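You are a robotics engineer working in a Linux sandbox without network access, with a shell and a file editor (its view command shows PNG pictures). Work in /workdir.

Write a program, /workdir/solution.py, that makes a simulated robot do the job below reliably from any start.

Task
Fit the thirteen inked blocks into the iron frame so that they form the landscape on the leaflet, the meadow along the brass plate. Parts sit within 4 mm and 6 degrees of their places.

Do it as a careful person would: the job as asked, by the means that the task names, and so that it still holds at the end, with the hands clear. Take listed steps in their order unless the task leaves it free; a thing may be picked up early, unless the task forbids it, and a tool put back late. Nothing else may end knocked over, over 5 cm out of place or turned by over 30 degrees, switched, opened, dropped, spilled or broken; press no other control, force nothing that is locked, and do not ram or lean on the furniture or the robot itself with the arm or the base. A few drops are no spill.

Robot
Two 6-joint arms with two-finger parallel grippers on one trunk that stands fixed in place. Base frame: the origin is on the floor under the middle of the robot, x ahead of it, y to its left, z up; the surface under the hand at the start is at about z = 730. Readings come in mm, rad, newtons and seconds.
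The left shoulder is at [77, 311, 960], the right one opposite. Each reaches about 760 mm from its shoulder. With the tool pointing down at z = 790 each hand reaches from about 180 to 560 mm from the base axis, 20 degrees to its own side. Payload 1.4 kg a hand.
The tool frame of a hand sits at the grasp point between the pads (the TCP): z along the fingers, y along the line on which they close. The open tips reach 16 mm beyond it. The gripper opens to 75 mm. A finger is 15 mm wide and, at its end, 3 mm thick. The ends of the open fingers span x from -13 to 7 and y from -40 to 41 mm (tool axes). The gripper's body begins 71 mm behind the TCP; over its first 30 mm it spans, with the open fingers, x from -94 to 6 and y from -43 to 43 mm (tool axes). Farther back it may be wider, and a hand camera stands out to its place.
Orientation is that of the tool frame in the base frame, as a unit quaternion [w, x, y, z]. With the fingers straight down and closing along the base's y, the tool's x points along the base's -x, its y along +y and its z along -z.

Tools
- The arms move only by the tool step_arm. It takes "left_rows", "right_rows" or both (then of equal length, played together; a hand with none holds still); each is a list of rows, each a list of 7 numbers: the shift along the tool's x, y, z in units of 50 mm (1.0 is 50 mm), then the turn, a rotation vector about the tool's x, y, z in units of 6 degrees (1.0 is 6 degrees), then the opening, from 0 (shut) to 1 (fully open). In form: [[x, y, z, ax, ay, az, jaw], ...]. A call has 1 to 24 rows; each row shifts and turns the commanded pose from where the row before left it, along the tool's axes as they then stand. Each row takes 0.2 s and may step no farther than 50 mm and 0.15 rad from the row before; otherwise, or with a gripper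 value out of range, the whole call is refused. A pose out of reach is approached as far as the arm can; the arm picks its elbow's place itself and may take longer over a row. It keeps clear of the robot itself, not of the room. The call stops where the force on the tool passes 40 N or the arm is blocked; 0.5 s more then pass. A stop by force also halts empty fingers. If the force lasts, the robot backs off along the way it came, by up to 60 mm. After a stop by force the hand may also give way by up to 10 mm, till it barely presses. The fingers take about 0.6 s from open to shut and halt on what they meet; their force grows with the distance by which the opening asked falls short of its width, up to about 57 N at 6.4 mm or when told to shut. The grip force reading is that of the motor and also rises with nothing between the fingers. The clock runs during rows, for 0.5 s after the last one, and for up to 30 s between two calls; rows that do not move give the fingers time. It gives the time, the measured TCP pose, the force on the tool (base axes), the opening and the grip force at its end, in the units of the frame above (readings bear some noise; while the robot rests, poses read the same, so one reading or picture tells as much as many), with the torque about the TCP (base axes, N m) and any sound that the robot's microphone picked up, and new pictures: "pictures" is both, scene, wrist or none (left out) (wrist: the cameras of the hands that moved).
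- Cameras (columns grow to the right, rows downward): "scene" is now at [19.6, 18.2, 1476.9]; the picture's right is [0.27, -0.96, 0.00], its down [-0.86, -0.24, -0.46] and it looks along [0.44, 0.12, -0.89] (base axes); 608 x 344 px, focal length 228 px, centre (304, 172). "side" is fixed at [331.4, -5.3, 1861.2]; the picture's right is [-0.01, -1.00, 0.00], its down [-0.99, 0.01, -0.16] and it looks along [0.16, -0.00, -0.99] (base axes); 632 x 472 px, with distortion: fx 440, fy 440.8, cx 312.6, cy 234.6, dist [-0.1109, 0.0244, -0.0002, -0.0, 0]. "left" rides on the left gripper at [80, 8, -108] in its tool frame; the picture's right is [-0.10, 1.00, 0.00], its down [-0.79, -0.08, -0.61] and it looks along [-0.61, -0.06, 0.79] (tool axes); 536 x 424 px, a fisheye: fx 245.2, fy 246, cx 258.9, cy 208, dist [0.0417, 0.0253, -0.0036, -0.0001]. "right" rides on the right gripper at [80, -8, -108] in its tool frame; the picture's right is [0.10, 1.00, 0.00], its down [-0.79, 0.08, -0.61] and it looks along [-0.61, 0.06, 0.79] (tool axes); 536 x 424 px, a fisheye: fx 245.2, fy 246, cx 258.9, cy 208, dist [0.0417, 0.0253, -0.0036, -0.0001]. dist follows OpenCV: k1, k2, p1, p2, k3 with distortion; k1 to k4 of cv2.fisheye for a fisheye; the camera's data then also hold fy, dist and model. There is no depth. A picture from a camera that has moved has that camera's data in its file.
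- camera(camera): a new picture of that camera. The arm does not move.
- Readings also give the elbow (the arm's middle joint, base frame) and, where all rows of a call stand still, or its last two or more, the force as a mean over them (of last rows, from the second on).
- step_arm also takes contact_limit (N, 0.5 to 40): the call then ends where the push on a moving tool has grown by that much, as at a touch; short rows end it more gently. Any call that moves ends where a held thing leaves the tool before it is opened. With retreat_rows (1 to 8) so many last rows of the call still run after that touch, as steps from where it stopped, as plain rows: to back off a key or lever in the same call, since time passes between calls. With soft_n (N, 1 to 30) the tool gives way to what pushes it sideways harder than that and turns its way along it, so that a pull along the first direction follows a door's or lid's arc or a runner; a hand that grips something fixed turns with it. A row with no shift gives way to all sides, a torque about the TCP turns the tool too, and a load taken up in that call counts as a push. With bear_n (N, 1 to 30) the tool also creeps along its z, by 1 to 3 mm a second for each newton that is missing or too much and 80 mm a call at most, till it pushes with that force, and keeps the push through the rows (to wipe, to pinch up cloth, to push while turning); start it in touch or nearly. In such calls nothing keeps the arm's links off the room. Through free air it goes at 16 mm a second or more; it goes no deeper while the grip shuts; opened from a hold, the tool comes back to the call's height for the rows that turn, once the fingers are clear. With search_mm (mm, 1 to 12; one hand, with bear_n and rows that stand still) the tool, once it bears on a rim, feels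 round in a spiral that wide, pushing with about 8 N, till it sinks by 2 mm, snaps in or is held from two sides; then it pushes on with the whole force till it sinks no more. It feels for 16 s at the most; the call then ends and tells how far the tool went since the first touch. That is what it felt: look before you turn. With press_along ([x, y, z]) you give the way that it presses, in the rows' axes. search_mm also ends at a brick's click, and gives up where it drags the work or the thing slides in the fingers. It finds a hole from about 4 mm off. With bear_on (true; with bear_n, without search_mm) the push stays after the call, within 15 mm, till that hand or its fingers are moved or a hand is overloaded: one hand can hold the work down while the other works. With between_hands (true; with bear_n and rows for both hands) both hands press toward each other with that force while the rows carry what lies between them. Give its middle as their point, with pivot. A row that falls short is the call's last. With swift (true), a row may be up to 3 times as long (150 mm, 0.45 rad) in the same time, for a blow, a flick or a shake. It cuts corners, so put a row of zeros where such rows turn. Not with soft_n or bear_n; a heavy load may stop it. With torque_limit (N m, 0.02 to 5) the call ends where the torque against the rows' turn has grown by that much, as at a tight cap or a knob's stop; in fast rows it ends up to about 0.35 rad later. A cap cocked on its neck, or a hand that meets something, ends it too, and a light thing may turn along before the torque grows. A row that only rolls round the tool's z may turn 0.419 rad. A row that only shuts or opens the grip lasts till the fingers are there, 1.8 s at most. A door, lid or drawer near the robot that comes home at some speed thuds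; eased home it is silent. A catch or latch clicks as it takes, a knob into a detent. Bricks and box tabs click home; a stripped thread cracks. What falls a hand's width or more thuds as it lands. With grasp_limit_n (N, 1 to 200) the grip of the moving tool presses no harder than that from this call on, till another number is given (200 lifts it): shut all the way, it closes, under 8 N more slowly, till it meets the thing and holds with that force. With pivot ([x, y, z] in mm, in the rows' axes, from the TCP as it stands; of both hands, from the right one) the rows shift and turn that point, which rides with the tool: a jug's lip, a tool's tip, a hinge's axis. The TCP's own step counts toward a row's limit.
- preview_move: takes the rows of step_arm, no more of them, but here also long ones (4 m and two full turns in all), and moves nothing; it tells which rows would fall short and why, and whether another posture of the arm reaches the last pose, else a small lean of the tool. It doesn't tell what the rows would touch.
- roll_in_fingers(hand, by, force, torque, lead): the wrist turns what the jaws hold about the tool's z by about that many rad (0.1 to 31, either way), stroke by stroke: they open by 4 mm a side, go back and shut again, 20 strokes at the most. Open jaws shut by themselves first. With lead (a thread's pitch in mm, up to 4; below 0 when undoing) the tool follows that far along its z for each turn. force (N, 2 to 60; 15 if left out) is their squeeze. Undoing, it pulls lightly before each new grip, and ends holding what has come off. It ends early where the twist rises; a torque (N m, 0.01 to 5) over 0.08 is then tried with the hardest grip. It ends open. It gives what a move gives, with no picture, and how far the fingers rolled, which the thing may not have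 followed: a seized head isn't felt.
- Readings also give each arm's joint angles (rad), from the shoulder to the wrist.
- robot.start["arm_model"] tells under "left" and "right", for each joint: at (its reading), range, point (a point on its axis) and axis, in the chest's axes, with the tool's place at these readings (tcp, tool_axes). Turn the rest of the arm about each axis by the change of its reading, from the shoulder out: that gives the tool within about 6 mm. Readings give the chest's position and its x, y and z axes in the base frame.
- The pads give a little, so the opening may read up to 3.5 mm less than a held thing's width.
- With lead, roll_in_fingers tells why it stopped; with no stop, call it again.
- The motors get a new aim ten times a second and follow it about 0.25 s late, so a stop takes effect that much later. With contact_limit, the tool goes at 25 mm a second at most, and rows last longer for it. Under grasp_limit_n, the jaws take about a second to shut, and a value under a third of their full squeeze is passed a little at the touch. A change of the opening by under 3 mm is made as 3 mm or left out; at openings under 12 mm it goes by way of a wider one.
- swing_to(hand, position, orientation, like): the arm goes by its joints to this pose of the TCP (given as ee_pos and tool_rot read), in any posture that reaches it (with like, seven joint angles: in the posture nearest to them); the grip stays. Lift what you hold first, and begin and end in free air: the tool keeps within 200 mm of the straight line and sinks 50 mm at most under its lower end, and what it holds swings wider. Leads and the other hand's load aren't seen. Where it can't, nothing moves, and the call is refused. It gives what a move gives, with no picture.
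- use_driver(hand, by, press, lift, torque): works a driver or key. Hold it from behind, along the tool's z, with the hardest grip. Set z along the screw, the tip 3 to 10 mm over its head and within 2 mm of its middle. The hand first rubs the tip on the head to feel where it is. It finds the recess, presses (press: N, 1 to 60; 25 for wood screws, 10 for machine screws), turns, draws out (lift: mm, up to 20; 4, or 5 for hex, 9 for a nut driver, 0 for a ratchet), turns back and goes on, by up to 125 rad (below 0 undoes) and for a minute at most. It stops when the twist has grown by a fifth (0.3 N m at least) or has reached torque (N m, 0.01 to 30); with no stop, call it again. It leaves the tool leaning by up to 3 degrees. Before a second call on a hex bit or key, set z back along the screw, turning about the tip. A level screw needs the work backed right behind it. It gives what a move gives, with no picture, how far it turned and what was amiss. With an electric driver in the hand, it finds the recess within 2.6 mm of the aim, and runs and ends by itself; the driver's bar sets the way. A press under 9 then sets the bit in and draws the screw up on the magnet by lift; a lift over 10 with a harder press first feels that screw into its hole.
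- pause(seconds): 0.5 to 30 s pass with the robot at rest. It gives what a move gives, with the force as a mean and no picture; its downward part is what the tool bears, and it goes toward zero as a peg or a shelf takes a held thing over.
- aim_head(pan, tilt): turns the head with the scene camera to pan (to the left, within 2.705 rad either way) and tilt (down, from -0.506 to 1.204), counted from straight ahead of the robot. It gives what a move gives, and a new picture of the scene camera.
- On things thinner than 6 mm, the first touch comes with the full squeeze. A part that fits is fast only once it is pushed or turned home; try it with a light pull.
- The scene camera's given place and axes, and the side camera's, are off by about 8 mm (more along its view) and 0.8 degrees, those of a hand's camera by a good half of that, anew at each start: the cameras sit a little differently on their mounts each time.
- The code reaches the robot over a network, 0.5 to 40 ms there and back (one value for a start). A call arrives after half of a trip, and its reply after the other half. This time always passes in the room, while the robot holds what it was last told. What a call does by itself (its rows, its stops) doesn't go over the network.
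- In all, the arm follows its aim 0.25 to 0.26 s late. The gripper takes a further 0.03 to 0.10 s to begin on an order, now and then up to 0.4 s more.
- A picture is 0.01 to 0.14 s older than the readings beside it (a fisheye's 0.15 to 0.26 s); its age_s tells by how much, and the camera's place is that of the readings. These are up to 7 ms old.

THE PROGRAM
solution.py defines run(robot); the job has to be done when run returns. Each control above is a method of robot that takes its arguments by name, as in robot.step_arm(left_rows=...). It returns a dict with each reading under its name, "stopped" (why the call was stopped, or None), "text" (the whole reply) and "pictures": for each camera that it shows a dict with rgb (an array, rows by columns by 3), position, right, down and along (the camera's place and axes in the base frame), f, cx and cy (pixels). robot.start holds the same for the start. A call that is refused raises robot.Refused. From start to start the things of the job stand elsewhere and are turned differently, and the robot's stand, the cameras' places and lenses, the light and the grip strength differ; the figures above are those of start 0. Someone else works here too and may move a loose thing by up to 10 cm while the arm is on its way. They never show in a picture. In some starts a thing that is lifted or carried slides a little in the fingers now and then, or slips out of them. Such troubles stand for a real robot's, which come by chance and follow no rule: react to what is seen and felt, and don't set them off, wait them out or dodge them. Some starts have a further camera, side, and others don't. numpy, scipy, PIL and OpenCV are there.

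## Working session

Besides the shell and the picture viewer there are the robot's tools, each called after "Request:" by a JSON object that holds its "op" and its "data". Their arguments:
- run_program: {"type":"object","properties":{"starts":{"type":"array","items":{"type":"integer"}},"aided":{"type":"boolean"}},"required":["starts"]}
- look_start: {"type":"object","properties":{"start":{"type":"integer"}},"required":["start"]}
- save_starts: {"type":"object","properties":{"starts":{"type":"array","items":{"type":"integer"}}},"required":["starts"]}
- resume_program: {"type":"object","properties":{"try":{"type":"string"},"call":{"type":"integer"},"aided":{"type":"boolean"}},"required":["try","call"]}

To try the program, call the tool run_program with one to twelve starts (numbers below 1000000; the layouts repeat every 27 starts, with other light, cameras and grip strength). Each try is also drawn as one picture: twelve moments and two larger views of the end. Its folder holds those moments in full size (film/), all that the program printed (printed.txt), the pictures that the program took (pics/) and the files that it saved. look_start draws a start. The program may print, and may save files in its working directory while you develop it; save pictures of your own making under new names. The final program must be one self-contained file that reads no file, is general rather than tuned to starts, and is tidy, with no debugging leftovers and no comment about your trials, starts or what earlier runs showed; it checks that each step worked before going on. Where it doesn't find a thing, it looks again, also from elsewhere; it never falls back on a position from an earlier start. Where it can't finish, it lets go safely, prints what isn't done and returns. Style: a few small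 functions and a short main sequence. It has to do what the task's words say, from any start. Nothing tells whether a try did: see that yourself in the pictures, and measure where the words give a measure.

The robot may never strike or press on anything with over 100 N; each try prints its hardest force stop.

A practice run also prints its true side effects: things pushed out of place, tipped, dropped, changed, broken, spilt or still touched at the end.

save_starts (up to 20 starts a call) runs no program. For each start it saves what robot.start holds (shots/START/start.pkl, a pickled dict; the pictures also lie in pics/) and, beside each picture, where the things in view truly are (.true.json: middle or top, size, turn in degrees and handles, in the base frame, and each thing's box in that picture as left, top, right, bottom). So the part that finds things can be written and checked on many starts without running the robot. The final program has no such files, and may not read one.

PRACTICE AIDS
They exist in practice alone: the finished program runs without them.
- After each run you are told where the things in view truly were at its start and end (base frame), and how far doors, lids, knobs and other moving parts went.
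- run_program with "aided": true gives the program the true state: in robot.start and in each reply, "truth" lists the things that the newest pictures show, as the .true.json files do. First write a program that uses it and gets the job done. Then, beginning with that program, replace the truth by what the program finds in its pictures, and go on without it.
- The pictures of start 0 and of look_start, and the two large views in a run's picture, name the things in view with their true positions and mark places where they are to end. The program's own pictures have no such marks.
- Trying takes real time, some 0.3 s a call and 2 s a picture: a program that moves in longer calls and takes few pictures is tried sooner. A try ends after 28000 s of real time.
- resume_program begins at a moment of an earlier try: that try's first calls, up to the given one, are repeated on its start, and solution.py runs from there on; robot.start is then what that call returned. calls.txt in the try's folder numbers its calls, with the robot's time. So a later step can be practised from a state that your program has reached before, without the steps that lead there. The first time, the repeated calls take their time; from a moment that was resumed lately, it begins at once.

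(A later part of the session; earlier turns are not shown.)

```bash
cd /workdir && sed -n 720,1100p solution.py
```

```text
        core, (x, y, z) = .6 * corners + .4 * corners.mean(-2, keepdims=True), apply(eye, corners).T
        borne = (z.min(0) < TABLE + 22) & (flatness(block, eye @ poses) > .94)
        borne |= clearance(others, apply(poses, block.edges[:, :3])).min(-1) < 8
        apart = (clearance(others, core).min(-1) > -1) & (z.min(0) > TABLE - 16)
        twin = norm(np.cross(ways[..., None, :], known), axis=-1).min(-1, initial=np.inf) < 12
        return on_table(x.mean(0), y.mean(0)) & borne & apart & ~twin

    known = [others[FRAME] @ each.snug if each in FRAME.blocks else others.get(each) for each in BLOCKS]
    known = np.reshape([pose[:3, 3] for pose in known if pose is not None], (-1, 3))
    random = np.random.default_rng(0)
    poses = np.vstack([strew(view, eye, block, random) for _ in range(6)])
    for blur in 3, 3, 2, 2, 2, 1.4, 1.4:
        steps = random.normal(size=(len(poses), 25, 6)) * [1, 1, 1, .05, .05, .05] * np.linspace(0, blur, 25)[:, None]
        image, drawn = clues(view, block, blur), poses[:, None] @ to_pose(steps)
        likes = likeness(view, image, block, drawn.reshape(-1, 4, 4)).reshape(-1, 25)
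        poses = drawn[range(len(poses)), likes.argmax(1)]
    poses = poses[np.argsort(-likes.max(1))]
    sightings = [Sighting(view, block, pose, pose, spread(6, 8), others) for pose in poses[possible(poses)][:60]]
    return max(((s, credit(view, eye, image, s)) for s in sightings if s.shown > .7 and possible(s.pose)),
               key=lambda found: found[1], default=(None, 0))


def brass_lead(view, pose):
    """How much more like brass the plate's place looks than the wall across from it."""
    plate = at_height(np.c_[np.linspace(-25, 25, 11), np.full(11, np.mean(BRASS[2:]))], WALL + 1)
    pixels = view.project(apply(pose, [plate, plate * [-1, -1, 1]]))
    colours, free = view.sample(view.rgb, pixels), view.is_free(pixels)
    gold = ((colours[..., 0] - colours[..., 2]) / (colours.mean(-1) + 30) * free).sum(1) / (free.sum(1) + .1)
    return gold[0] - gold[1]


def outline_frame(view, eye):
    """The frame's rough pose: where a ring of its size is darkest against its surroundings."""
    xs, ys = np.arange(120., 800, 3), np.arange(-400., 400, 3)
    pixels = view.project(apply(inv(eye), np.dstack(np.broadcast_arrays(xs[:, None], ys, TOPS - 10))))
    light, free = view.sample(view.rgb, pixels).max(2), view.is_free(pixels)
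    usual = np.median(light[free])
    light = np.where(free, np.clip(light / usual, .5, .9), .8)
    grid, best = np.dstack(np.mgrid[-53:54, -53:54]) * 3., []
    for yaw in np.radians(np.arange(0, 180, 3)):
        beyond = (np.abs(grid @ turn('z', yaw)[:2, :2]) - FRAME.outline[2]).max(2)
        outside, ring = np.abs(beyond - 9) < 6, np.abs(beyond + 7) < 6
        merit = cv2.filter2D(light, -1, outside / outside.sum() - ring / ring.sum())[40:-40, 40:-40]
        i, j = np.unravel_index(merit.argmax(), merit.shape)
        best.append((merit[i, j], xs[i + 40], ys[j + 40], yaw))
    merit, x, y, yaw = max(best)
    return shift(x, y, TOPS - 19) @ turn('z', yaw)


def find_tips(arm, views):
    """Where the fingertips sit against the camera, from pictures with the hand open."""
    light = np.log(np.percentile([view.rgb.max(2) for view in views], 80, axis=0).astype(np.float32) + 10)
    wedge = cv2.fillConvexPoly(np.ones((25, 25), np.float32), np.int32([[11, 7], [13, 7], [16, 15], [16, 24], [0, 24]]), 0)
    rays = []
    for side in -1, 1:
        u, v = views[0].project(apply(inv(arm.mount), [TIP * [1, side, 1]]))[0].astype(int)
        merit = cv2.matchTemplate(light[v - 37:v + 48, u - 42:u + 43], wedge[:, ::-side].copy(), cv2.TM_CCOEFF_NORMED)
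        peak = cv2.minMaxLoc(cv2.resize(merit, None, fx=9, fy=9, interpolation=cv2.INTER_CUBIC))[3]
        rays.append(arm.mount[:3, :3] @ views[0].rays((np.array(peak) - 4) / 9 + [u - 30, v - 30]))
    lengths = np.linalg.lstsq(np.c_[-rays[0], rays[1]], [0, 2 * TIP[1], 0])[0]
    return shift(*arm.mount[:3, 3] + lengths @ rays / 2 - TIP * [1, 0, 1])


TIP = np.array([4.4, 40.3, 18.8])


# ---------------------------------------------------------------- the scene

LOOSE = spread([40, 40, 12], [10, 10, 40])
SIGHTING_ERROR = spread(.2, .2)


class Scene:
    """Where the things are and how the arms err, kept up to date by a Kalman filter."""

    def __init__(self, robot):
        self.robot, self.arms = robot, [Arm(robot, 'left'), Arm(robot, 'right')]
        owners, sizes = [*self.arms, FRAME, *BLOCKS], [len(ARM_DOUBT)] * 2 + [6] * (len(BLOCKS) + 1)
        self.slots = {owner: slice(end - size, end) for owner, size, end in zip(owners, sizes, np.cumsum(sizes))}
        self.doubt = block_diag(ARM_DOUBT, ARM_DOUBT, *[LOOSE] * (len(BLOCKS) + 1))
        self.poses, self.clearings, self.hints = {}, [], {}
        self.frame_lost, self.setbacks = True, 0
        self.last_seen_from = {arm: arm.joints for arm in self.arms}
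        FRAME.fill([])

    def look(self, arm):
        view = View(arm.snapshot())
        margin = 3 if arm.tips_known else 12
        view.mask_hand(inv(arm.mount) @ arm.tips, arm.width, margin)
        if not arm.tips_known:
            arm.open_views.append(view)
        keep = .97 * np.exp(-norm(arm.joints - self.last_seen_from[arm]) / .5)
        rest = slice(self.slots[arm].stop - 6, self.slots[arm].stop)
        self.last_seen_from[arm] = arm.joints
        arm.errors[-6:] *= keep
        self.doubt[rest] *= keep
        self.doubt[:, rest] *= keep
        self.doubt[rest, rest] += (1 - keep ** 2) * WANDER
        for thing in self.poses:
            self.unsettle(thing, spread(.1, .05))
        return view

    def unsettle(self, thing, doubt):
        self.doubt[self.slots[thing], self.slots[thing]] += doubt

    def put(self, thing, pose, doubt):
        """Start afresh with a thing at this pose."""
        slot = self.slots[thing]
        self.doubt[slot], self.doubt[:, slot] = 0, 0
        self.doubt[slot, slot], self.poses[thing] = doubt, pose

    def forget(self, block, spot):
        """Give up a block's pose; it is to be looked for round this spot."""
        self.poses.pop(block, None)
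        FRAME.fill([other for other in FRAME.blocks if other is not block])
        self.hints[block] = np.array([spot[0], spot[1], TOPS])

    def knows(self, block):
        return block in self.poses or block in FRAME.blocks

    def seat(self, block):
        return self.poses[FRAME] @ block.snug

    def expect(self, arm, thing):
        """A thing's pose in the arm's camera, its covariance, and its Jacobian by the state."""
        eye, slopes = arm.eye()
        pose, jacobian = inv(eye) @ self.poses[thing], np.zeros((6, len(self.doubt)))
        jacobian[:, self.slots[arm]], jacobian[:, self.slots[thing]] = -adjoint(inv(pose)) @ slopes, np.eye(6)
        return pose, jacobian @ self.doubt @ jacobian.T, jacobian

    def learn(self, arm, sighting):
        """Take a sighting in, unless it is far from what was expected."""
        pose, doubt, jacobian = self.expect(arm, sighting.thing)
        miss = to_step(inv(pose) @ sighting.pose)
        weight = inv(doubt + SIGHTING_ERROR + inv(sighting.information + 1e-6 * np.eye(6)))
        if miss @ weight @ miss > 40:
            return False
        link = self.doubt @ jacobian.T
        change = link @ weight @ miss
        self.doubt -= link @ weight @ link.T
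        self.doubt = (self.doubt + self.doubt.T) / 2
        for each in self.arms:
            each.errors += change[self.slots[each]]
        for thing in self.poses:
            self.poses[thing] = self.poses[thing] @ to_pose(change[self.slots[thing]])
        return True

    def seen_by(self, arm):
        back = inv(arm.eye()[0])
        return {thing: back @ pose for thing, pose in self.poses.items()}

    def spot_blocks(self, arm, view):
        """Take in the loose blocks that a picture shows plainly; gives those."""
        spotted = []
        for ink, hull, whole in sorted(view.patches(300), key=lambda patch: -cv2.contourArea(patch[1])):
            eye = arm.eye()[0]
            spot = view.on_level(eye, hull.mean(0), TOPS)[0]
            if not whole or norm(spot - eye[:3, 3]) > 350 or set(self.blocks_near(spot, 25)) & set(spotted):
                continue
            choices = [block for block in BLOCKS if block not in spotted]
            best, *rivals = recognise(view, eye, LOOSE, ink, hull, choices, {}) or [None]
            if best is None or best.score < .78 or best.thing in FRAME.blocks:
                continue
            block, pose = best.thing, eye @ best.pose
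            if block not in self.poses or not self.learn(arm, best):
                if best.shown < .9 or any(rival.score > best.score - .04 for rival in rivals):
                    continue
                self.put(block, shift(*pose[:2, 3], TOPS) @ turn('z', yaw_of(pose)), LOOSE)
                self.learn(arm, best)
            for other in set(self.blocks_near(pose[:3, 3], 20)) - {block}:
                self.forget(other, pose[:3, 3])
            spotted.append(block)
        return spotted

    def blocks_near(self, spot, distance):
        return [block for block in BLOCKS if block in self.poses and norm(self.poses[block][:2, 3] - spot[:2]) < distance]

    def follow(self, arm, view, thing, cover={}):
        """Find a known thing in a picture again, if need be well off its place; gives the sighting if it is good."""
        pose, doubt, _ = self.expect(arm, thing)
        others = {**self.seen_by(arm), **cover}
        sighting = track(view, thing, pose, doubt + spread(2, .4), others)
        if sighting.match < .7:
            farther = track(view, thing, pose, doubt + spread(10, 1.5), others)
            sighting = farther if farther.match > sighting.match + .1 else sighting
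        if sighting.match > (.5 if self.poses[thing][2, 2] > UPRIGHT else .35) and sighting.shown > .15:
            if self.learn(arm, sighting):
                return sighting
            self.unsettle(thing, spread(8, 1))
            if sighting.match > .6 and self.learn(arm, sighting):
                return sighting


# ---------------------------------------------------------------- looking round

def ready(scene, arm):
    for other in scene.arms:
        if other is not arm:
            other.park()


def look_at(scene, arm, spot, height=200., aside=0.):
    """A picture of a spot, which shows above the fingers; None if the arm can't get one."""
    hands = pointing_down(arm.heading(spot) + aside, np.radians([0, 10, 20, 25, 30, 35, 40]))
    eyes = hands @ arm.mount
    rays = eyes[:, :3, :3] @ [0, -.34, .94]
    hands[:, :3, 3] = spot + rays * height / rays[:, 2:] - eyes[:, :3, 3]
    hands[:, 0, 3] += np.maximum(200 - (hands @ arm.mount)[:, 0, 3], 0)
    joints, miss = arm.solve(hands, .05)
    reached = (miss < .3) & (arm.room(joints) > 12)
    if reached.any():
        ready(scene, arm)
        try:
            arm.move(hands[reached.argmax()])
            return scene.look(arm)
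        except Setback:
            arm.resume()


def overview(scene):
    """A picture from the head with the arms out of the way, and the camera's pose."""
    for arm in scene.arms:
        arm.park()
    view = View(scene.robot.aim_head(pan=0, tilt=1.05)['pictures']['scene'])
    return view, camera_pose(view.lens)


def inked_spots(view, eye):
    spots = []
    for _, hull, _ in view.patches(20):
        spot = view.on_level(eye, hull.mean(0), TOPS)[0]
        if on_table(*spot[:2]) and cv2.contourArea(hull) < 700:
            if all(norm(spot - other) > 25 for other in spots):
                spots.append(spot)
    return spots


def find_frame(scene, view, eye):
    """Take the frame's rough pose from the head's picture, then measure it with the hands' cameras."""
    pose = outline_frame(view, eye)
    if FRAME in scene.poses and pose[:2, 0] @ scene.poses[FRAME][:2, 0] < 0:
        pose = pose @ turn('z', np.pi)
    pose = track(view, FRAME, inv(eye) @ pose, spread([4, 4, 6], 2), {}).pose
    scene.put(FRAME, eye @ pose, spread([12, 12, 10], 2))
    leads = [brass_lead(view, pose)]
    for arm in scene.arms:
        for aside in (-.7, .7, 0) if not arm.holds() else ():
            view = look_at(scene, arm, scene.poses[FRAME][:3, 3], 240, aside)
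            if view:
                scene.spot_blocks(arm, view)
                sighting = scene.follow(arm, view, FRAME)
                leads += [brass_lead(view, sighting.pose)] if sighting else []
    if len(leads) < 2:
        raise Setback('the frame is nowhere to be seen')
    if sum(leads) < 0 and not FRAME.blocks:
        scene.put(FRAME, scene.poses[FRAME] @ turn('z', np.pi), spread(3, 1))
    scene.frame_lost = False


def survey(scene):
    """Find the blocks and the frame, and get to know the arms on the way."""
    view, eye = overview(scene)
    for arm in scene.arms:
        for spot in sorted(inked_spots(view, eye), key=lambda spot: -abs(spot[1])):
            close = spot[1] * arm.sign > 0 and look_at(scene, arm, spot)
            if close:
                scene.spot_blocks(arm, close)
    find_frame(scene, view, eye)
    for arm in scene.arms:
        arm.tips, arm.tips_known = find_tips(arm, arm.open_views), True
    scene.clearings = [pose[:3, 3] for block, pose in scene.poses.items() if block is not FRAME and pose[2, 2] > .997]


def check_seat(scene, arm, view, block):
    """Note from a picture whether a block lies flat in its place or loose near it."""
    scene.follow(arm, view, FRAME, cover={block: scene.seen_by(arm)[FRAME] @ block.snug})
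    others = scene.seen_by(arm)
    sighting = track(view, block, others[FRAME] @ block.snug, spread([3, 3, 4], [6, 6, 3]), others)
    pose, corners = inv(others[FRAME]) @ sighting.pose, at_height(block.outline, 0)
    miss = apply(inv(block.snug) @ pose, corners) - corners
    if sighting.match > .5 and view.ink_share(block, sighting.pose) > .25:
        if np.abs(miss[:, 2]).max() < 7 and norm(miss[:, :2].mean(0)) < 3.5 + min(scene.setbacks, 2):
            FRAME.fill([*FRAME.blocks, block])
        elif sighting.match > .6:
            scene.put(block, scene.poses[FRAME] @ pose, spread(2, 3))


def check_anyhow(scene, arm, view, block):
    """Note a block that lies tumbled or among others, if a picture from another side bears it out."""
    eye = arm.eye()[0]
    first, merit = hunt(view, eye, block, scene.seen_by(arm))
    if merit > 1.55:
        scene.put(block, eye @ first.pose, spread(15, 10))
        scene.learn(arm, first)
        spot = scene.poses[block][:3, 3]
        view = look_at(scene, arm, spot, aside=-.6) or look_at(scene, arm, spot, aside=1.2) or look_at(scene, arm, spot)
        if view and block in scene.spot_blocks(arm, view):
            return
        second = view and block in scene.poses and scene.follow(arm, view, block)
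        if not second or second.shown < .6 or credit(view, arm.eye()[0], clues(view, block, 1.4), second) < 1.55:
            scene.forget(block, spot)


def search(scene, block):
    """Look for a block where it last was, in its place, wherever ink shows, then all over the table."""
    def spots():
        yield from [hint, seat]
        yield from (spot for spot in inked_spots(*overview(scene)) if not scene.blocks_near(spot, 30))
        yield from sorted((np.array([x, y, TOPS]) for y in np.linspace(-450, 450, 7) for x in (260, 400, 540, 680)),
                          key=lambda spot: norm(spot - hint))

    seat = scene.seat(block)[:3, 3]
    hint = scene.hints.get(block, seat)
    for spot in spots():
        for aside in 0, .6:
            for arm in sorted(scene.arms, key=lambda arm: -arm.sign * spot[1] - 500 * (not arm.parked)):
                view = look_at(scene, arm, spot, 220, aside)
                if view:
                    scene.spot_blocks(arm, view)
                    for check in [check_seat, check_anyhow] if norm(spot - seat) < 30 else [check_anyhow]:
                        if not scene.knows(block):
                            check(scene, arm, view, block)
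                    break
            if scene.knows(block):
                return
    raise Setback(f'the {block.name} is nowhere to be seen')


# ---------------------------------------------------------------- planning

DEPTH, LEEWAY, DETOUR = 5.3, 20., 60.
TILTS = np.radians(np.arange(-30, 51, 5))
# Cosines: of the lean up to which a block counts as lying, and of the tilt from which a grip can turn it over.
UPRIGHT, SLANTED = .6, .73


def fingertips(yaws, tilts):
    """Hand poses with the lowest edge of the fingertips at the origin."""
    return shift(z=7 * np.abs(np.sin(tilts))) @ pointing_down(yaws, tilts) @ shift(z=-16)


def grips(block):
    """Hand poses in the block's axes that hold its parallel sides by their upper edge, and their costs."""
    yaws, tilts = (each.ravel() for each in np.meshgrid([np.pi / 2, -np.pi / 2], TILTS))
    return shift(0, block.waist, -DEPTH) @ fingertips(yaws, tilts), np.degrees(np.maximum(tilts, -2 * tilts))


def righting_grips(block, pose):
    """Grips and their costs for a block that lies on its ink or stands on a side."""
    held, costs = grips(block)
    if pose[2, 2] < -UPRIGHT:
        return shift(z=-HEIGHT) @ turn('y', np.pi) @ held, np.where(held[:, 2, 2] > -SLANTED, 0, costs + 2 * DETOUR)
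    up, sides = pose[2, :3] * [1, 1, 0] / norm(pose[2, :2]), block.solids[0][:4]
    top = up / (sides[:, :3] @ up / sides[:, 3]).max()
    return rigid(np.c_[UP, np.cross(up, UP), up], top - 7 * up - HEIGHT / 2 * UP) @ shift(y=-block.waist) @ held, costs


def rights(grip):
    return grip[2, 2] > -.4


def span(block, grip):
    """The block's width between the fingers."""
    return np.abs(grip[:3, 1]) @ [block.width, 0, HEIGHT]


def landing(block, grip):
    """How a block is set down from a grip: ink up, or else so that it falls a quarter turn nearer to that."""
    way, sides = grip[:3, 2], block.solids[0][:4, :3]
    if not rights(grip):
        return block.resting(-UP)
    if way[2] < .4:
        return block.resting(.53 * way - .85 * UP)
    return block.resting(sides[(sides @ way).argmax()] + .14 * UP) if way[2] < SLANTED else turn('y', np.pi)


def crowding(scene, block, centres, radii):
    """How deep balls at these centres reach into the things other than the block."""
    others = {thing: pose for thing, pose in scene.poses.items() if thing is not block}
    return np.maximum(radii - clearance(others, centres), 0).max(-1)
```

```bash
cd /workdir && sed -n 1100,1463p solution.py; cat final.sh ed.py
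```

```text
def hand_costs(scene, arm, block, hands, opening):
    """The cost of these hand poses, by the arm's reach and by what fingers, housing and camera come near."""
    side = min(opening, OPEN) / 2 + 2
    balls = apply(hands, [[4, side, 16], [4, -side, 16], [-5, side, 16], [-5, -side, 16],
                          [-85, 35, -80], [-85, -35, -80], [80, 0, -108]])
    low = np.maximum(TOPS + np.array([-5, -5, 12]) - balls[..., 4:, 2], 0).max(-1)
    return arm.strain(hands) + 15 * low + 25 * crowding(scene, block, balls, np.array([5, 5, 5, 5, 18, 18, 36]))


def whim(scene, costs):
    """Costs with a random part that grows with each setback, so that a failed plan isn't just repeated."""
    return costs + np.random.default_rng(scene.setbacks).uniform(0, 12 * scene.setbacks, costs.shape)


def fitting_costs(scene, block):
    """For each arm and grip: the cost of fitting the block so, or DETOUR if it can't be done well."""
    held, costs = grips(block)
    aims = scene.seat(block) @ shift([[-8], [8]], [[10], [-8]], 2) @ held
    strains = np.array([arm.strain(aims).max(0) for arm in scene.arms])
    return np.where(costs + strains <= max((costs + strains).min() + 10, 20), np.minimum(strains, DETOUR - 1), DETOUR)


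def picking_costs(scene, block, poses, onward):
    """For each pose of the block, each arm and each grip: the cost of going on so."""
    held, costs = grips(block)
    table = np.repeat((costs + onward)[None], len(poses), 0)
    for i, j in zip(*np.nonzero(np.isfinite(table[0]))):
        table[:, i, j] += hand_costs(scene, scene.arms[i], block, poses @ held[j], block.width + LEEWAY)
    return table


def choose_grip(scene, block):
    """The arm and grip for a block and whether it can go straight into the frame; None if there is no grip."""
    onward = fitting_costs(scene, block)
    table = picking_costs(scene, block, scene.poses[block][None], onward)[0]
    if table.min() < 3 * DETOUR:
        i, j = np.unravel_index(whim(scene, table).argmin(), table.shape)
        return scene.arms[i], grips(block)[0][j], onward[i, j] < DETOUR


def choose_righting(scene, block):
    """The arm and grip for a block that isn't ink up."""
    held, costs = righting_grips(block, scene.poses[block])
    hands, opening = scene.poses[block] @ held, span(block, held[0]) + LEEWAY
    table = costs + [hand_costs(scene, arm, block, hands, opening) for arm in scene.arms]
    if np.isinf(table.min()):
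        scene.forget(block, scene.poses[block][:3, 3])
        raise Setback(f'the {block.name} has tumbled out of reach')
    i, j = np.unravel_index(whim(scene, table).argmin(), table.shape)
    return scene.arms[i], held[j]


def choose_clearing(scene, arm, block, grip):
    """A free place to set the block down, turned so that it can be fitted, or turned over, from there."""
    spots = np.array(scene.clearings + [[x, y, TABLE + HEIGHT] for x in (255, 295) for y in range(-210, 211, 70)])
    poses = shift(*spots.T)[:, None] @ turn('z', np.radians(np.arange(0, 360, 20)))
    onward = fitting_costs(scene, block)
    useful = grips(block)[0][:, 2, 2] > -SLANTED if grip[2, 2] > SLANTED else onward < DETOUR
    onward = picking_costs(scene, block, poses.reshape(-1, 4, 4), np.where(useful, onward, np.inf))
    onward = np.minimum(onward.min((1, 2)).reshape(len(spots), -1), 200 + norm(spots[:, :2] - [295, 0], axis=1)[:, None] / 5)
    costs = sum(np.roll(onward, step, 1) * weight for step, weight in [(-1, .1), (0, .8), (1, .1)])
    costs += 10 * crowding(scene, block, spots[:, None] - [0, 0, 10], norm(block.outline, axis=1).max() + 12)[:, None]
    poses = poses @ shift(z=-HEIGHT) @ landing(block, grip)
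    costs += hand_costs(scene, arm, block, poses @ grip, span(block, grip) + LEEWAY)
    costs += norm(spots - arm.hand()[:3, 3], axis=1)[:, None] / 40
    return poses[np.unravel_index(whim(scene, costs).argmin(), costs.shape)]


def choose_touch(scene, block, hook):
    """An arm, a hand pose in the block's axes with the fingertips on its face or hooked behind it, and its yaw."""
    pose, points, options = scene.poses[block], rim(block.outline, 0, 1, 2)[:, :2] @ [1, 1j], []
    level = shift(*pose[:3, 3]) @ turn('z', yaw_of(pose))
    asides, tilts, rolls = (each.ravel() for each in np.meshgrid(
        np.arange(-1.5, 1.6, .25), np.radians(np.arange(0, 61, 5) if hook else np.arange(-25, 36, 5)),
        [0, -1.3, 1.3] if hook else [0]))
    for arm in scene.arms:
        yaws = arm.heading(pose[:3, 3]) - yaw_of(pose) + asides
        seen = points * np.exp(-1j * yaws)[:, None]
        beyond = hook * (np.where(np.abs(seen.imag) < 8, seen.real, 0).max(1) + 10)
        hands = level @ shift(beyond * np.cos(yaws), beyond * np.sin(yaws)) @ fingertips(yaws, tilts) @ turn('z', rolls)
        slant = hook * np.arccos(np.abs(outward(block.outline) @ [np.cos(yaws), np.sin(yaws)]).max(0).clip(0, 1))
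        costs = hand_costs(scene, arm, block, shift(z=-8 * hook) @ hands, 0)
        costs = whim(scene, costs + np.degrees(np.abs(tilts)) + 10 * (np.abs(asides) + np.abs(rolls)) + 30 * slant)
        options.append((costs.min(), arm, inv(pose) @ hands[costs.argmin()], yaws[costs.argmin()] + yaw_of(pose)))
    cost, *choice = min(options, key=lambda option: option[0])
    if np.isinf(cost):
        raise Setback(f'the {block.name} is out of reach')
    return choice


def choose_way(scene, arm, block, touch, turns):
    """The shift in one of these directions that draws a block, past the other things, to where it can be gripped."""
    turns, lengths = turns[:, None], np.arange(20, 141, 20)
    ways = shift(lengths * np.cos(turns), lengths * np.sin(turns))
    ends = ways @ scene.poses[block]
    onward = picking_costs(scene, block, ends.reshape(-1, 4, 4), fitting_costs(scene, block)).min((1, 2))
    onward = np.minimum(onward.reshape(ends.shape[:2]), 200 + np.abs(norm(ends[..., :2, 3] - arm.points[0, :2], axis=-1) - 350))
    onward = (onward + np.c_[np.full(len(turns), 400), onward[:, :-1]]) / 2
    bumps = 4 * crowding(scene, block, apply(ends, rim(block.outline, 8 - HEIGHT, 1, 12)[:, :3]), 6)
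    costs = onward + np.cumsum(bumps + np.minimum(hand_costs(scene, arm, block, ends @ touch, 0), 300), 1) + lengths / 5
    return ways[np.unravel_index(whim(scene, costs).argmin(), costs.shape)][:3, 3]


# ---------------------------------------------------------------- handling

def confirm(scene, arm, block):
    """Measure a block anew from where the hand is."""
    view, before = scene.look(arm), scene.poses[block]
    if block not in scene.spot_blocks(arm, view) and not (block in scene.poses and scene.follow(arm, view, block)):
        scene.forget(block, before[:3, 3])
        raise Setback(f'the {block.name} is not where it was')
    if norm(to_step(inv(before) @ scene.poses[block]) * MISS_SCALE) > 25:
        raise Setback(f'the {block.name} has moved')


def hover(arm, pose, grip):
    """Go to travelling height over a place, and as much higher as the arm gets if the block is to be turned over."""
    hands = shift(z=np.array([55, 40, 25, 10, 0]) * rights(grip)) @ overhead(pose @ grip)
    arm.move(hands[np.maximum(arm.solve(hands)[1], 1).argmin()])


def approach(scene, arm, block, hand, opening):
    """Bring the fingertips down to just above a block; hand is their goal in its axes."""
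    ready(scene, arm)
    arm.opening = min(opening, OPEN)
    hover(arm, scene.poses[block], hand)
    confirm(scene, arm, block)
    arm.move(shift(z=17) @ scene.poses[block] @ hand, 4, 10)
    confirm(scene, arm, block)


def pick(scene, arm, block, grip):
    """Take a block and lift it; gives its pose in the hand's axes."""
    width = span(block, grip)
    arm.failures.append(scene.poses[block] @ grip)
    approach(scene, arm, block, grip, width + LEEWAY)
    for _ in range(4):
        arm.move(scene.poses[block] @ grip, (3, 3, 1.2), 8)
        confirm(scene, arm, block)
        miss = (scene.poses[block] @ grip - arm.hand()) @ [0, 0, 16, 1]
        if abs(miss[2]) < 1.6 and norm(miss) < 6:
            break
    if abs(miss[2]) > 3.5:
        raise Setback(f'the fingers do not get round the {block.name}')
    pose, arm.load = scene.poses[block], (block, grip)
    held = inv(arm.hand()) @ pose
    scene.forget(block, pose[:3, 3])
    arm.set_opening(0)
    if abs(arm.width + 1 - width) > 2.5:
        arm.let_go(width + LEEWAY)
        raise Setback(f'the fingers missed the {block.name}')
    arm.failures.pop()
    arm.rise()
    if rights(grip):
        hover(arm, pose, grip)
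    return held


def set_aside(scene, arm):
    """Put the held block down on a free place, looking at that place first."""
    block, grip = arm.load
    for _ in range(3):
        pose = choose_clearing(scene, arm, block, grip)
        hover(arm, pose, grip)
        scene.spot_blocks(arm, scene.look(arm))
        scene.forget(block, pose[:3, 3])
        if not scene.blocks_near(pose[:3, 3], 65):
            break
    arm.move(shift(z=14) @ pose @ grip, pace=15)
    arm.press(shift(z=-4) @ pose @ grip)
    arm.let_go(span(block, grip) + LEEWAY, back=30 * rights(grip))


def drag(scene, arm, block, touch, ways, hook=False):
    """Set the fingertips on or behind a block and draw it by these shifts."""
    approach(scene, arm, block, touch, 0 if hook else 16)
    hand = scene.poses[block] @ shift(z=-12 if hook else -20) @ touch
    scene.forget(block, scene.poses[block][:3, 3] + ways[-1])
    arm.press(hand)
    for start, end in zip([np.zeros(3), *ways], ways):
        arm.trace(shift(*np.linspace(start, end, int(norm(end - start) / 7) + 3).T) @ hand)
    arm.rise()
    arm.set_opening(OPEN)


def fetch(scene, block):
    """Draw a block that can't be gripped where it lies to where it can."""
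    hook = min(norm(scene.poses[block][:2, 3] - arm.points[0, :2]) for arm in scene.arms) > 500
    arm, touch, yaw = choose_touch(scene, block, hook)
    turns = yaw + np.pi + np.radians(np.arange(-30, 31, 15) if hook else np.arange(0, 360, 15))
    way = choose_way(scene, arm, block, touch, turns)
    drag(scene, arm, block, touch, [way], hook)


def study_hold(scene, arm, block, held):
    """Measure the frame anew, and give the held block's pose in the hand's axes."""
    view, hand = scene.look(arm), inv(arm.mount) @ arm.tips
    sighting = track(view, block, hand @ held, spread([2.5, 4, 3], [5, 2, 2]), {FRAME: scene.seen_by(arm)[FRAME]})
    if sighting.match < .55:
        raise Setback(f'the {block.name} does not show well in the fingers')
    if not scene.follow(arm, view, FRAME, cover={block: sighting.pose}):
        scene.frame_lost = True
        raise Setback('the frame is not where it was')
    return inv(hand) @ sighting.pose


def finger_depth(held):
    """How far the fingertips reach below the face of a block that has this pose in the hand's axes."""
    return -apply(inv(held), [[7, 0, 16], [-8, 0, 16]])[:, 2].min()


def insert(scene, arm, block, held):
    """Slide the held block against its neighbours, which stand above the frame's wall, and let it down."""
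    def over(x, y, z):
        return scene.seat(block) @ shift(x, y, z) @ inv(held)

    def underside_offset():
        under = shift(z=-HEIGHT)
        return (inv(scene.seat(block) @ under) @ arm.hand() @ held @ under)[:3, 3]

    slope, middle = outward(block.outline)[0], (WALL - FLOOR + HEIGHT) / 2
    clear, pushes = (-6, 6 * (slope[0] - 1) / slope[1]), np.array([(8, 3), (3, -10), (8, -6)])
    if block.column < 3:
        early = pushes if block.row else [(8, clear[1])]
    else:
        early = [(-5, -9)] if block.row == 3 else []
    arm.move(overhead(over(*clear, 0)))
    held = study_hold(scene, arm, block, held)
    for level in middle, middle - 4:
        arm.move(over(*clear, HEIGHT + 8), 3, 12)
        held = study_hold(scene, arm, block, held)
        if not 1 < finger_depth(held) < 11:
            raise Setback(f'the {block.name} sits badly in the fingers')
        arm.move(over(*clear, level), (3, 3, 2), 8)
        for push in early:
            arm.press(over(*push, level))
        low = finger_depth(held) - (2 if block.column < 3 else 4)
        arm.press(over(*np.clip([clear, *early][-1], [-6, -4], [5, 12]), low - 3 * bool(len(early))))
        for vigour in 1, 1.5, 1.8:
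            for push in pushes * vigour:
                arm.press(over(*push, low))
            held = study_hold(scene, arm, block, held)
            x, y, z = underside_offset()
            if x > 4 or y < -4.5 or z > middle:
                break
            on_wall = z > max(WALL - FLOOR - 1, low + 5)
            if max(-x, y) < 2 * vigour and not on_wall:
                return arm.let_go(block.width + LEEWAY)
    raise Setback(f'the {block.name} does not go in')


def advance(scene, block):
    """Take a block one step on: into its place if that can be done, else to where it is easier to take."""
    if scene.frame_lost:
        find_frame(scene, *overview(scene))
    if block not in scene.poses:
        return search(scene, block)
    if scene.poses[block][2, 2] < UPRIGHT:
        arm, grip = choose_righting(scene, block)
        pick(scene, arm, block, grip)
        return set_aside(scene, arm)
    miss = to_step(inv(scene.seat(block)) @ scene.poses[block])
    choice = choose_grip(scene, block)
    if norm(miss[:2]) < 12 and abs(miss[5]) < .25 and (choice is None or scene.setbacks % 3 < 2):
        arm, touch, _ = choose_touch(scene, block, False)
        ways = np.array([[12, 2, 0], [2, -14, 0], [10, -8, 0]]) - miss[:3] * [1, 1, 0]
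        drag(scene, arm, block, touch, ways @ scene.poses[FRAME][:3, :3].T)
    elif choice is None:
        return fetch(scene, block)
    else:
        arm, grip, direct = choice
        held = pick(scene, arm, block, grip)
        if not direct:
            return set_aside(scene, arm)
        insert(scene, arm, block, held)
    scene.forget(block, scene.seat(block)[:3, 3])
    check_seat(scene, arm, scene.look(arm), block)
    if block not in FRAME.blocks:
        raise Setback(f'the {block.name} does not lie flat in its place')


def recover(scene):
    """Get both hands free and above the things after a setback."""
    for arm in scene.arms:
        if not arm.parked or arm.holds():
            arm.resume()
        if arm.holds():
            if scene.frame_lost:
                find_frame(scene, *overview(scene))
            ready(scene, arm)
            set_aside(scene, arm)
        elif arm.opening == 0:
            if arm.load:
                scene.forget(arm.load[0], arm.hand()[:3, 3])
            arm.set_opening(OPEN)


# ---------------------------------------------------------------- the job

def due():
    return next((block for block in BLOCKS if block not in FRAME.blocks), None)


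def inspect(scene):
    """Look at the landscape so far, and strike from it the blocks that aren't in their places."""
    if scene.frame_lost:
        find_frame(scene, *overview(scene))
    for arm in sorted(scene.arms, key=lambda arm: arm.parked):
        view = look_at(scene, arm, scene.poses[FRAME][:3, 3], 190)
        if view and scene.follow(arm, view, FRAME):
            for block in FRAME.blocks:
                if view.ink_share(block, scene.seen_by(arm)[FRAME] @ block.snug) < .8:
                    scene.forget(block, scene.seat(block)[:3, 3])
            return
    scene.frame_lost = True
    raise Setback('the frame is not where it was')


def withdraw(scene):
    recover(scene)
    for arm in scene.arms:
        arm.park()


def persist(scene, step, is_done=lambda: True, setbacks=3):
    """Repeat a step until it has worked, recovering from setbacks in between."""
    scene.setbacks, shaken = 0, False
    for arm in scene.arms:
        arm.failures.clear()
    for _ in range(3 * setbacks):
        try:
            if shaken:
                recover(scene)
                if FRAME.blocks and scene.setbacks % 3 == 2:
                    inspect(scene)
            shaken = False
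            step(scene)
            if is_done():
                return
        except (Setback, scene.robot.Refused, np.linalg.LinAlgError) as setback:
            print(f'Setback: {setback}.')
            scene.setbacks, shaken = scene.setbacks + 1, True
            if scene.setbacks == setbacks:
                break
    raise Setback('too many tries')


def run(robot):
    scene = Scene(robot)
    with suppress(Setback):
        persist(scene, survey)
        for _ in range(2 * len(BLOCKS)):
            count = len(FRAME.blocks)
            persist(scene, lambda scene: advance(scene, due()), lambda: len(FRAME.blocks) > count, 12)
            if not due():
                persist(scene, inspect)
            if not due():
                break
    with suppress(Setback):
        persist(scene, withdraw)
    missing = [block.name for block in BLOCKS if block not in FRAME.blocks]
    print('Not fitted: ' + ', '.join(missing) + '.' if missing else 'All thirteen blocks lie in the frame.')
#!/bin/bash
cd /workdir && cat src/p[0-9]_*.py | grep -v '^\s*note(' | python3 -c "
import sys,re
s=sys.stdin.read()
s=re.sub(r'\n+(# -{20,} )',r'\n\n\n\1',s); s=re.sub(r'\n{4,}','\n\n\n',s)
open('solution.py','w').write(s.rstrip()+'\n')"
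def sub(p,old,new):
    p='/workdir/src/'+p; s=open(p).read(); assert s.count(old)==1,(p,old,s.count(old)); open(p,'w').write(s.replace(old,new))
def span(p,a,b,new):
    p='/workdir/src/'+p; s=open(p).read(); i=s.index(a); j=s.index(b,i) if b else len(s); open(p,'w').write(s[:i]+new+s[j:])
```

```bash
cd /workdir && cp -r src src_c7 && grep -n "note(" src/p8_handle.py | head -30 && sed -n '/^def insert/,/^def advance/p' src/p8_handle.py
```

```text
39:        note('down', miss[:3])
48:    note('picked', arm.width - width)
64:        note('aside', pose[:3, 3], np.degrees(np.arccos(pose[2, 2])), np.degrees(np.arccos(-(pose @ grip)[2, 2])))
93:    note('DRAG', block.name, arm.side, hook, np.degrees(np.arccos(-touch[2, 2])), scene.poses[block][:3, 3], way)
134:        note('near', to_step(inv(scene.seat(block)) @ arm.hand() @ held), finger_depth(held))
138:        note('mid', to_step(inv(scene.seat(block)) @ arm.hand() @ held))
141:        note('early', to_step(inv(scene.seat(block)) @ arm.hand() @ held))
144:        note('low', to_step(inv(scene.seat(block)) @ arm.hand() @ held))
150:            note('seen', to_step(inv(scene.seat(block)) @ arm.hand() @ held))
167:        note('RIGHT', block.name, arm.side, scene.poses[block][:3, 3], np.degrees(np.arccos(scene.poses[block][2, 2])), np.degrees(np.arccos(-(scene.poses[block] @ grip)[2, 2])))
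174:        note('RUB', miss)
181:        note('plan', block.name, arm.side, direct, np.degrees(np.arcsin(-grip[2, 0])), scene.poses[block][:3, 3])
def insert(scene, arm, block, held):
    """Slide the held block against its neighbours, which stand above the frame's wall, and let it down."""
    def over(x, y, z):
        return scene.seat(block) @ shift(x, y, z) @ inv(held)

    def underside_offset():
        under = shift(z=-HEIGHT)
        return (inv(scene.seat(block) @ under) @ arm.hand() @ held @ under)[:3, 3]

    slope, middle = outward(block.outline)[0], (WALL - FLOOR + HEIGHT) / 2
    clear, pushes = (-6, 6 * (slope[0] - 1) / slope[1]), np.array([(8, 3), (3, -10), (8, -6)])
    if block.column < 3:
        early = pushes if block.row else [(8, clear[1])]
    else:
        early = [(-5, -9)] if block.row == 3 else []
    arm.move(overhead(over(*clear, 0)))
    held = study_hold(scene, arm, block, held)
    for level in middle, middle - 4:
        arm.move(over(*clear, HEIGHT + 8), 3, 12)
        held = study_hold(scene, arm, block, held)
        note('near', to_step(inv(scene.seat(block)) @ arm.hand() @ held), finger_depth(held))
        if not 1 < finger_depth(held) < 11:
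            raise Setback(f'the {block.name} sits badly in the fingers')
        arm.move(over(*clear, level), (3, 3, 2), 8)
        note('mid', to_step(inv(scene.seat(block)) @ arm.hand() @ held))
        for push in early:
            arm.press(over(*push, level))
        note('early', to_step(inv(scene.seat(block)) @ arm.hand() @ held))
        low = finger_depth(held) - (2 if block.column < 3 else 4)
        arm.press(over(*np.clip([clear, *early][-1], [-6, -4], [5, 12]), low - 3 * bool(len(early))))
        note('low', to_step(inv(scene.seat(block)) @ arm.hand() @ held))
        for vigour in 1, 1.5, 1.8:
            for push in pushes * vigour:
                arm.press(over(*push, low))
            held = study_hold(scene, arm, block, held)
            x, y, z = underside_offset()
            note('seen', to_step(inv(scene.seat(block)) @ arm.hand() @ held))
            if x > 4 or y < -4.5 or z > middle:
                break
            on_wall = z > max(WALL - FLOOR - 1, low + 5)
            if max(-x, y) < 2 * vigour and not on_wall:
                return arm.let_go(block.width + LEEWAY)
    raise Setback(f'the {block.name} does not go in')


def advance(scene, block):
```

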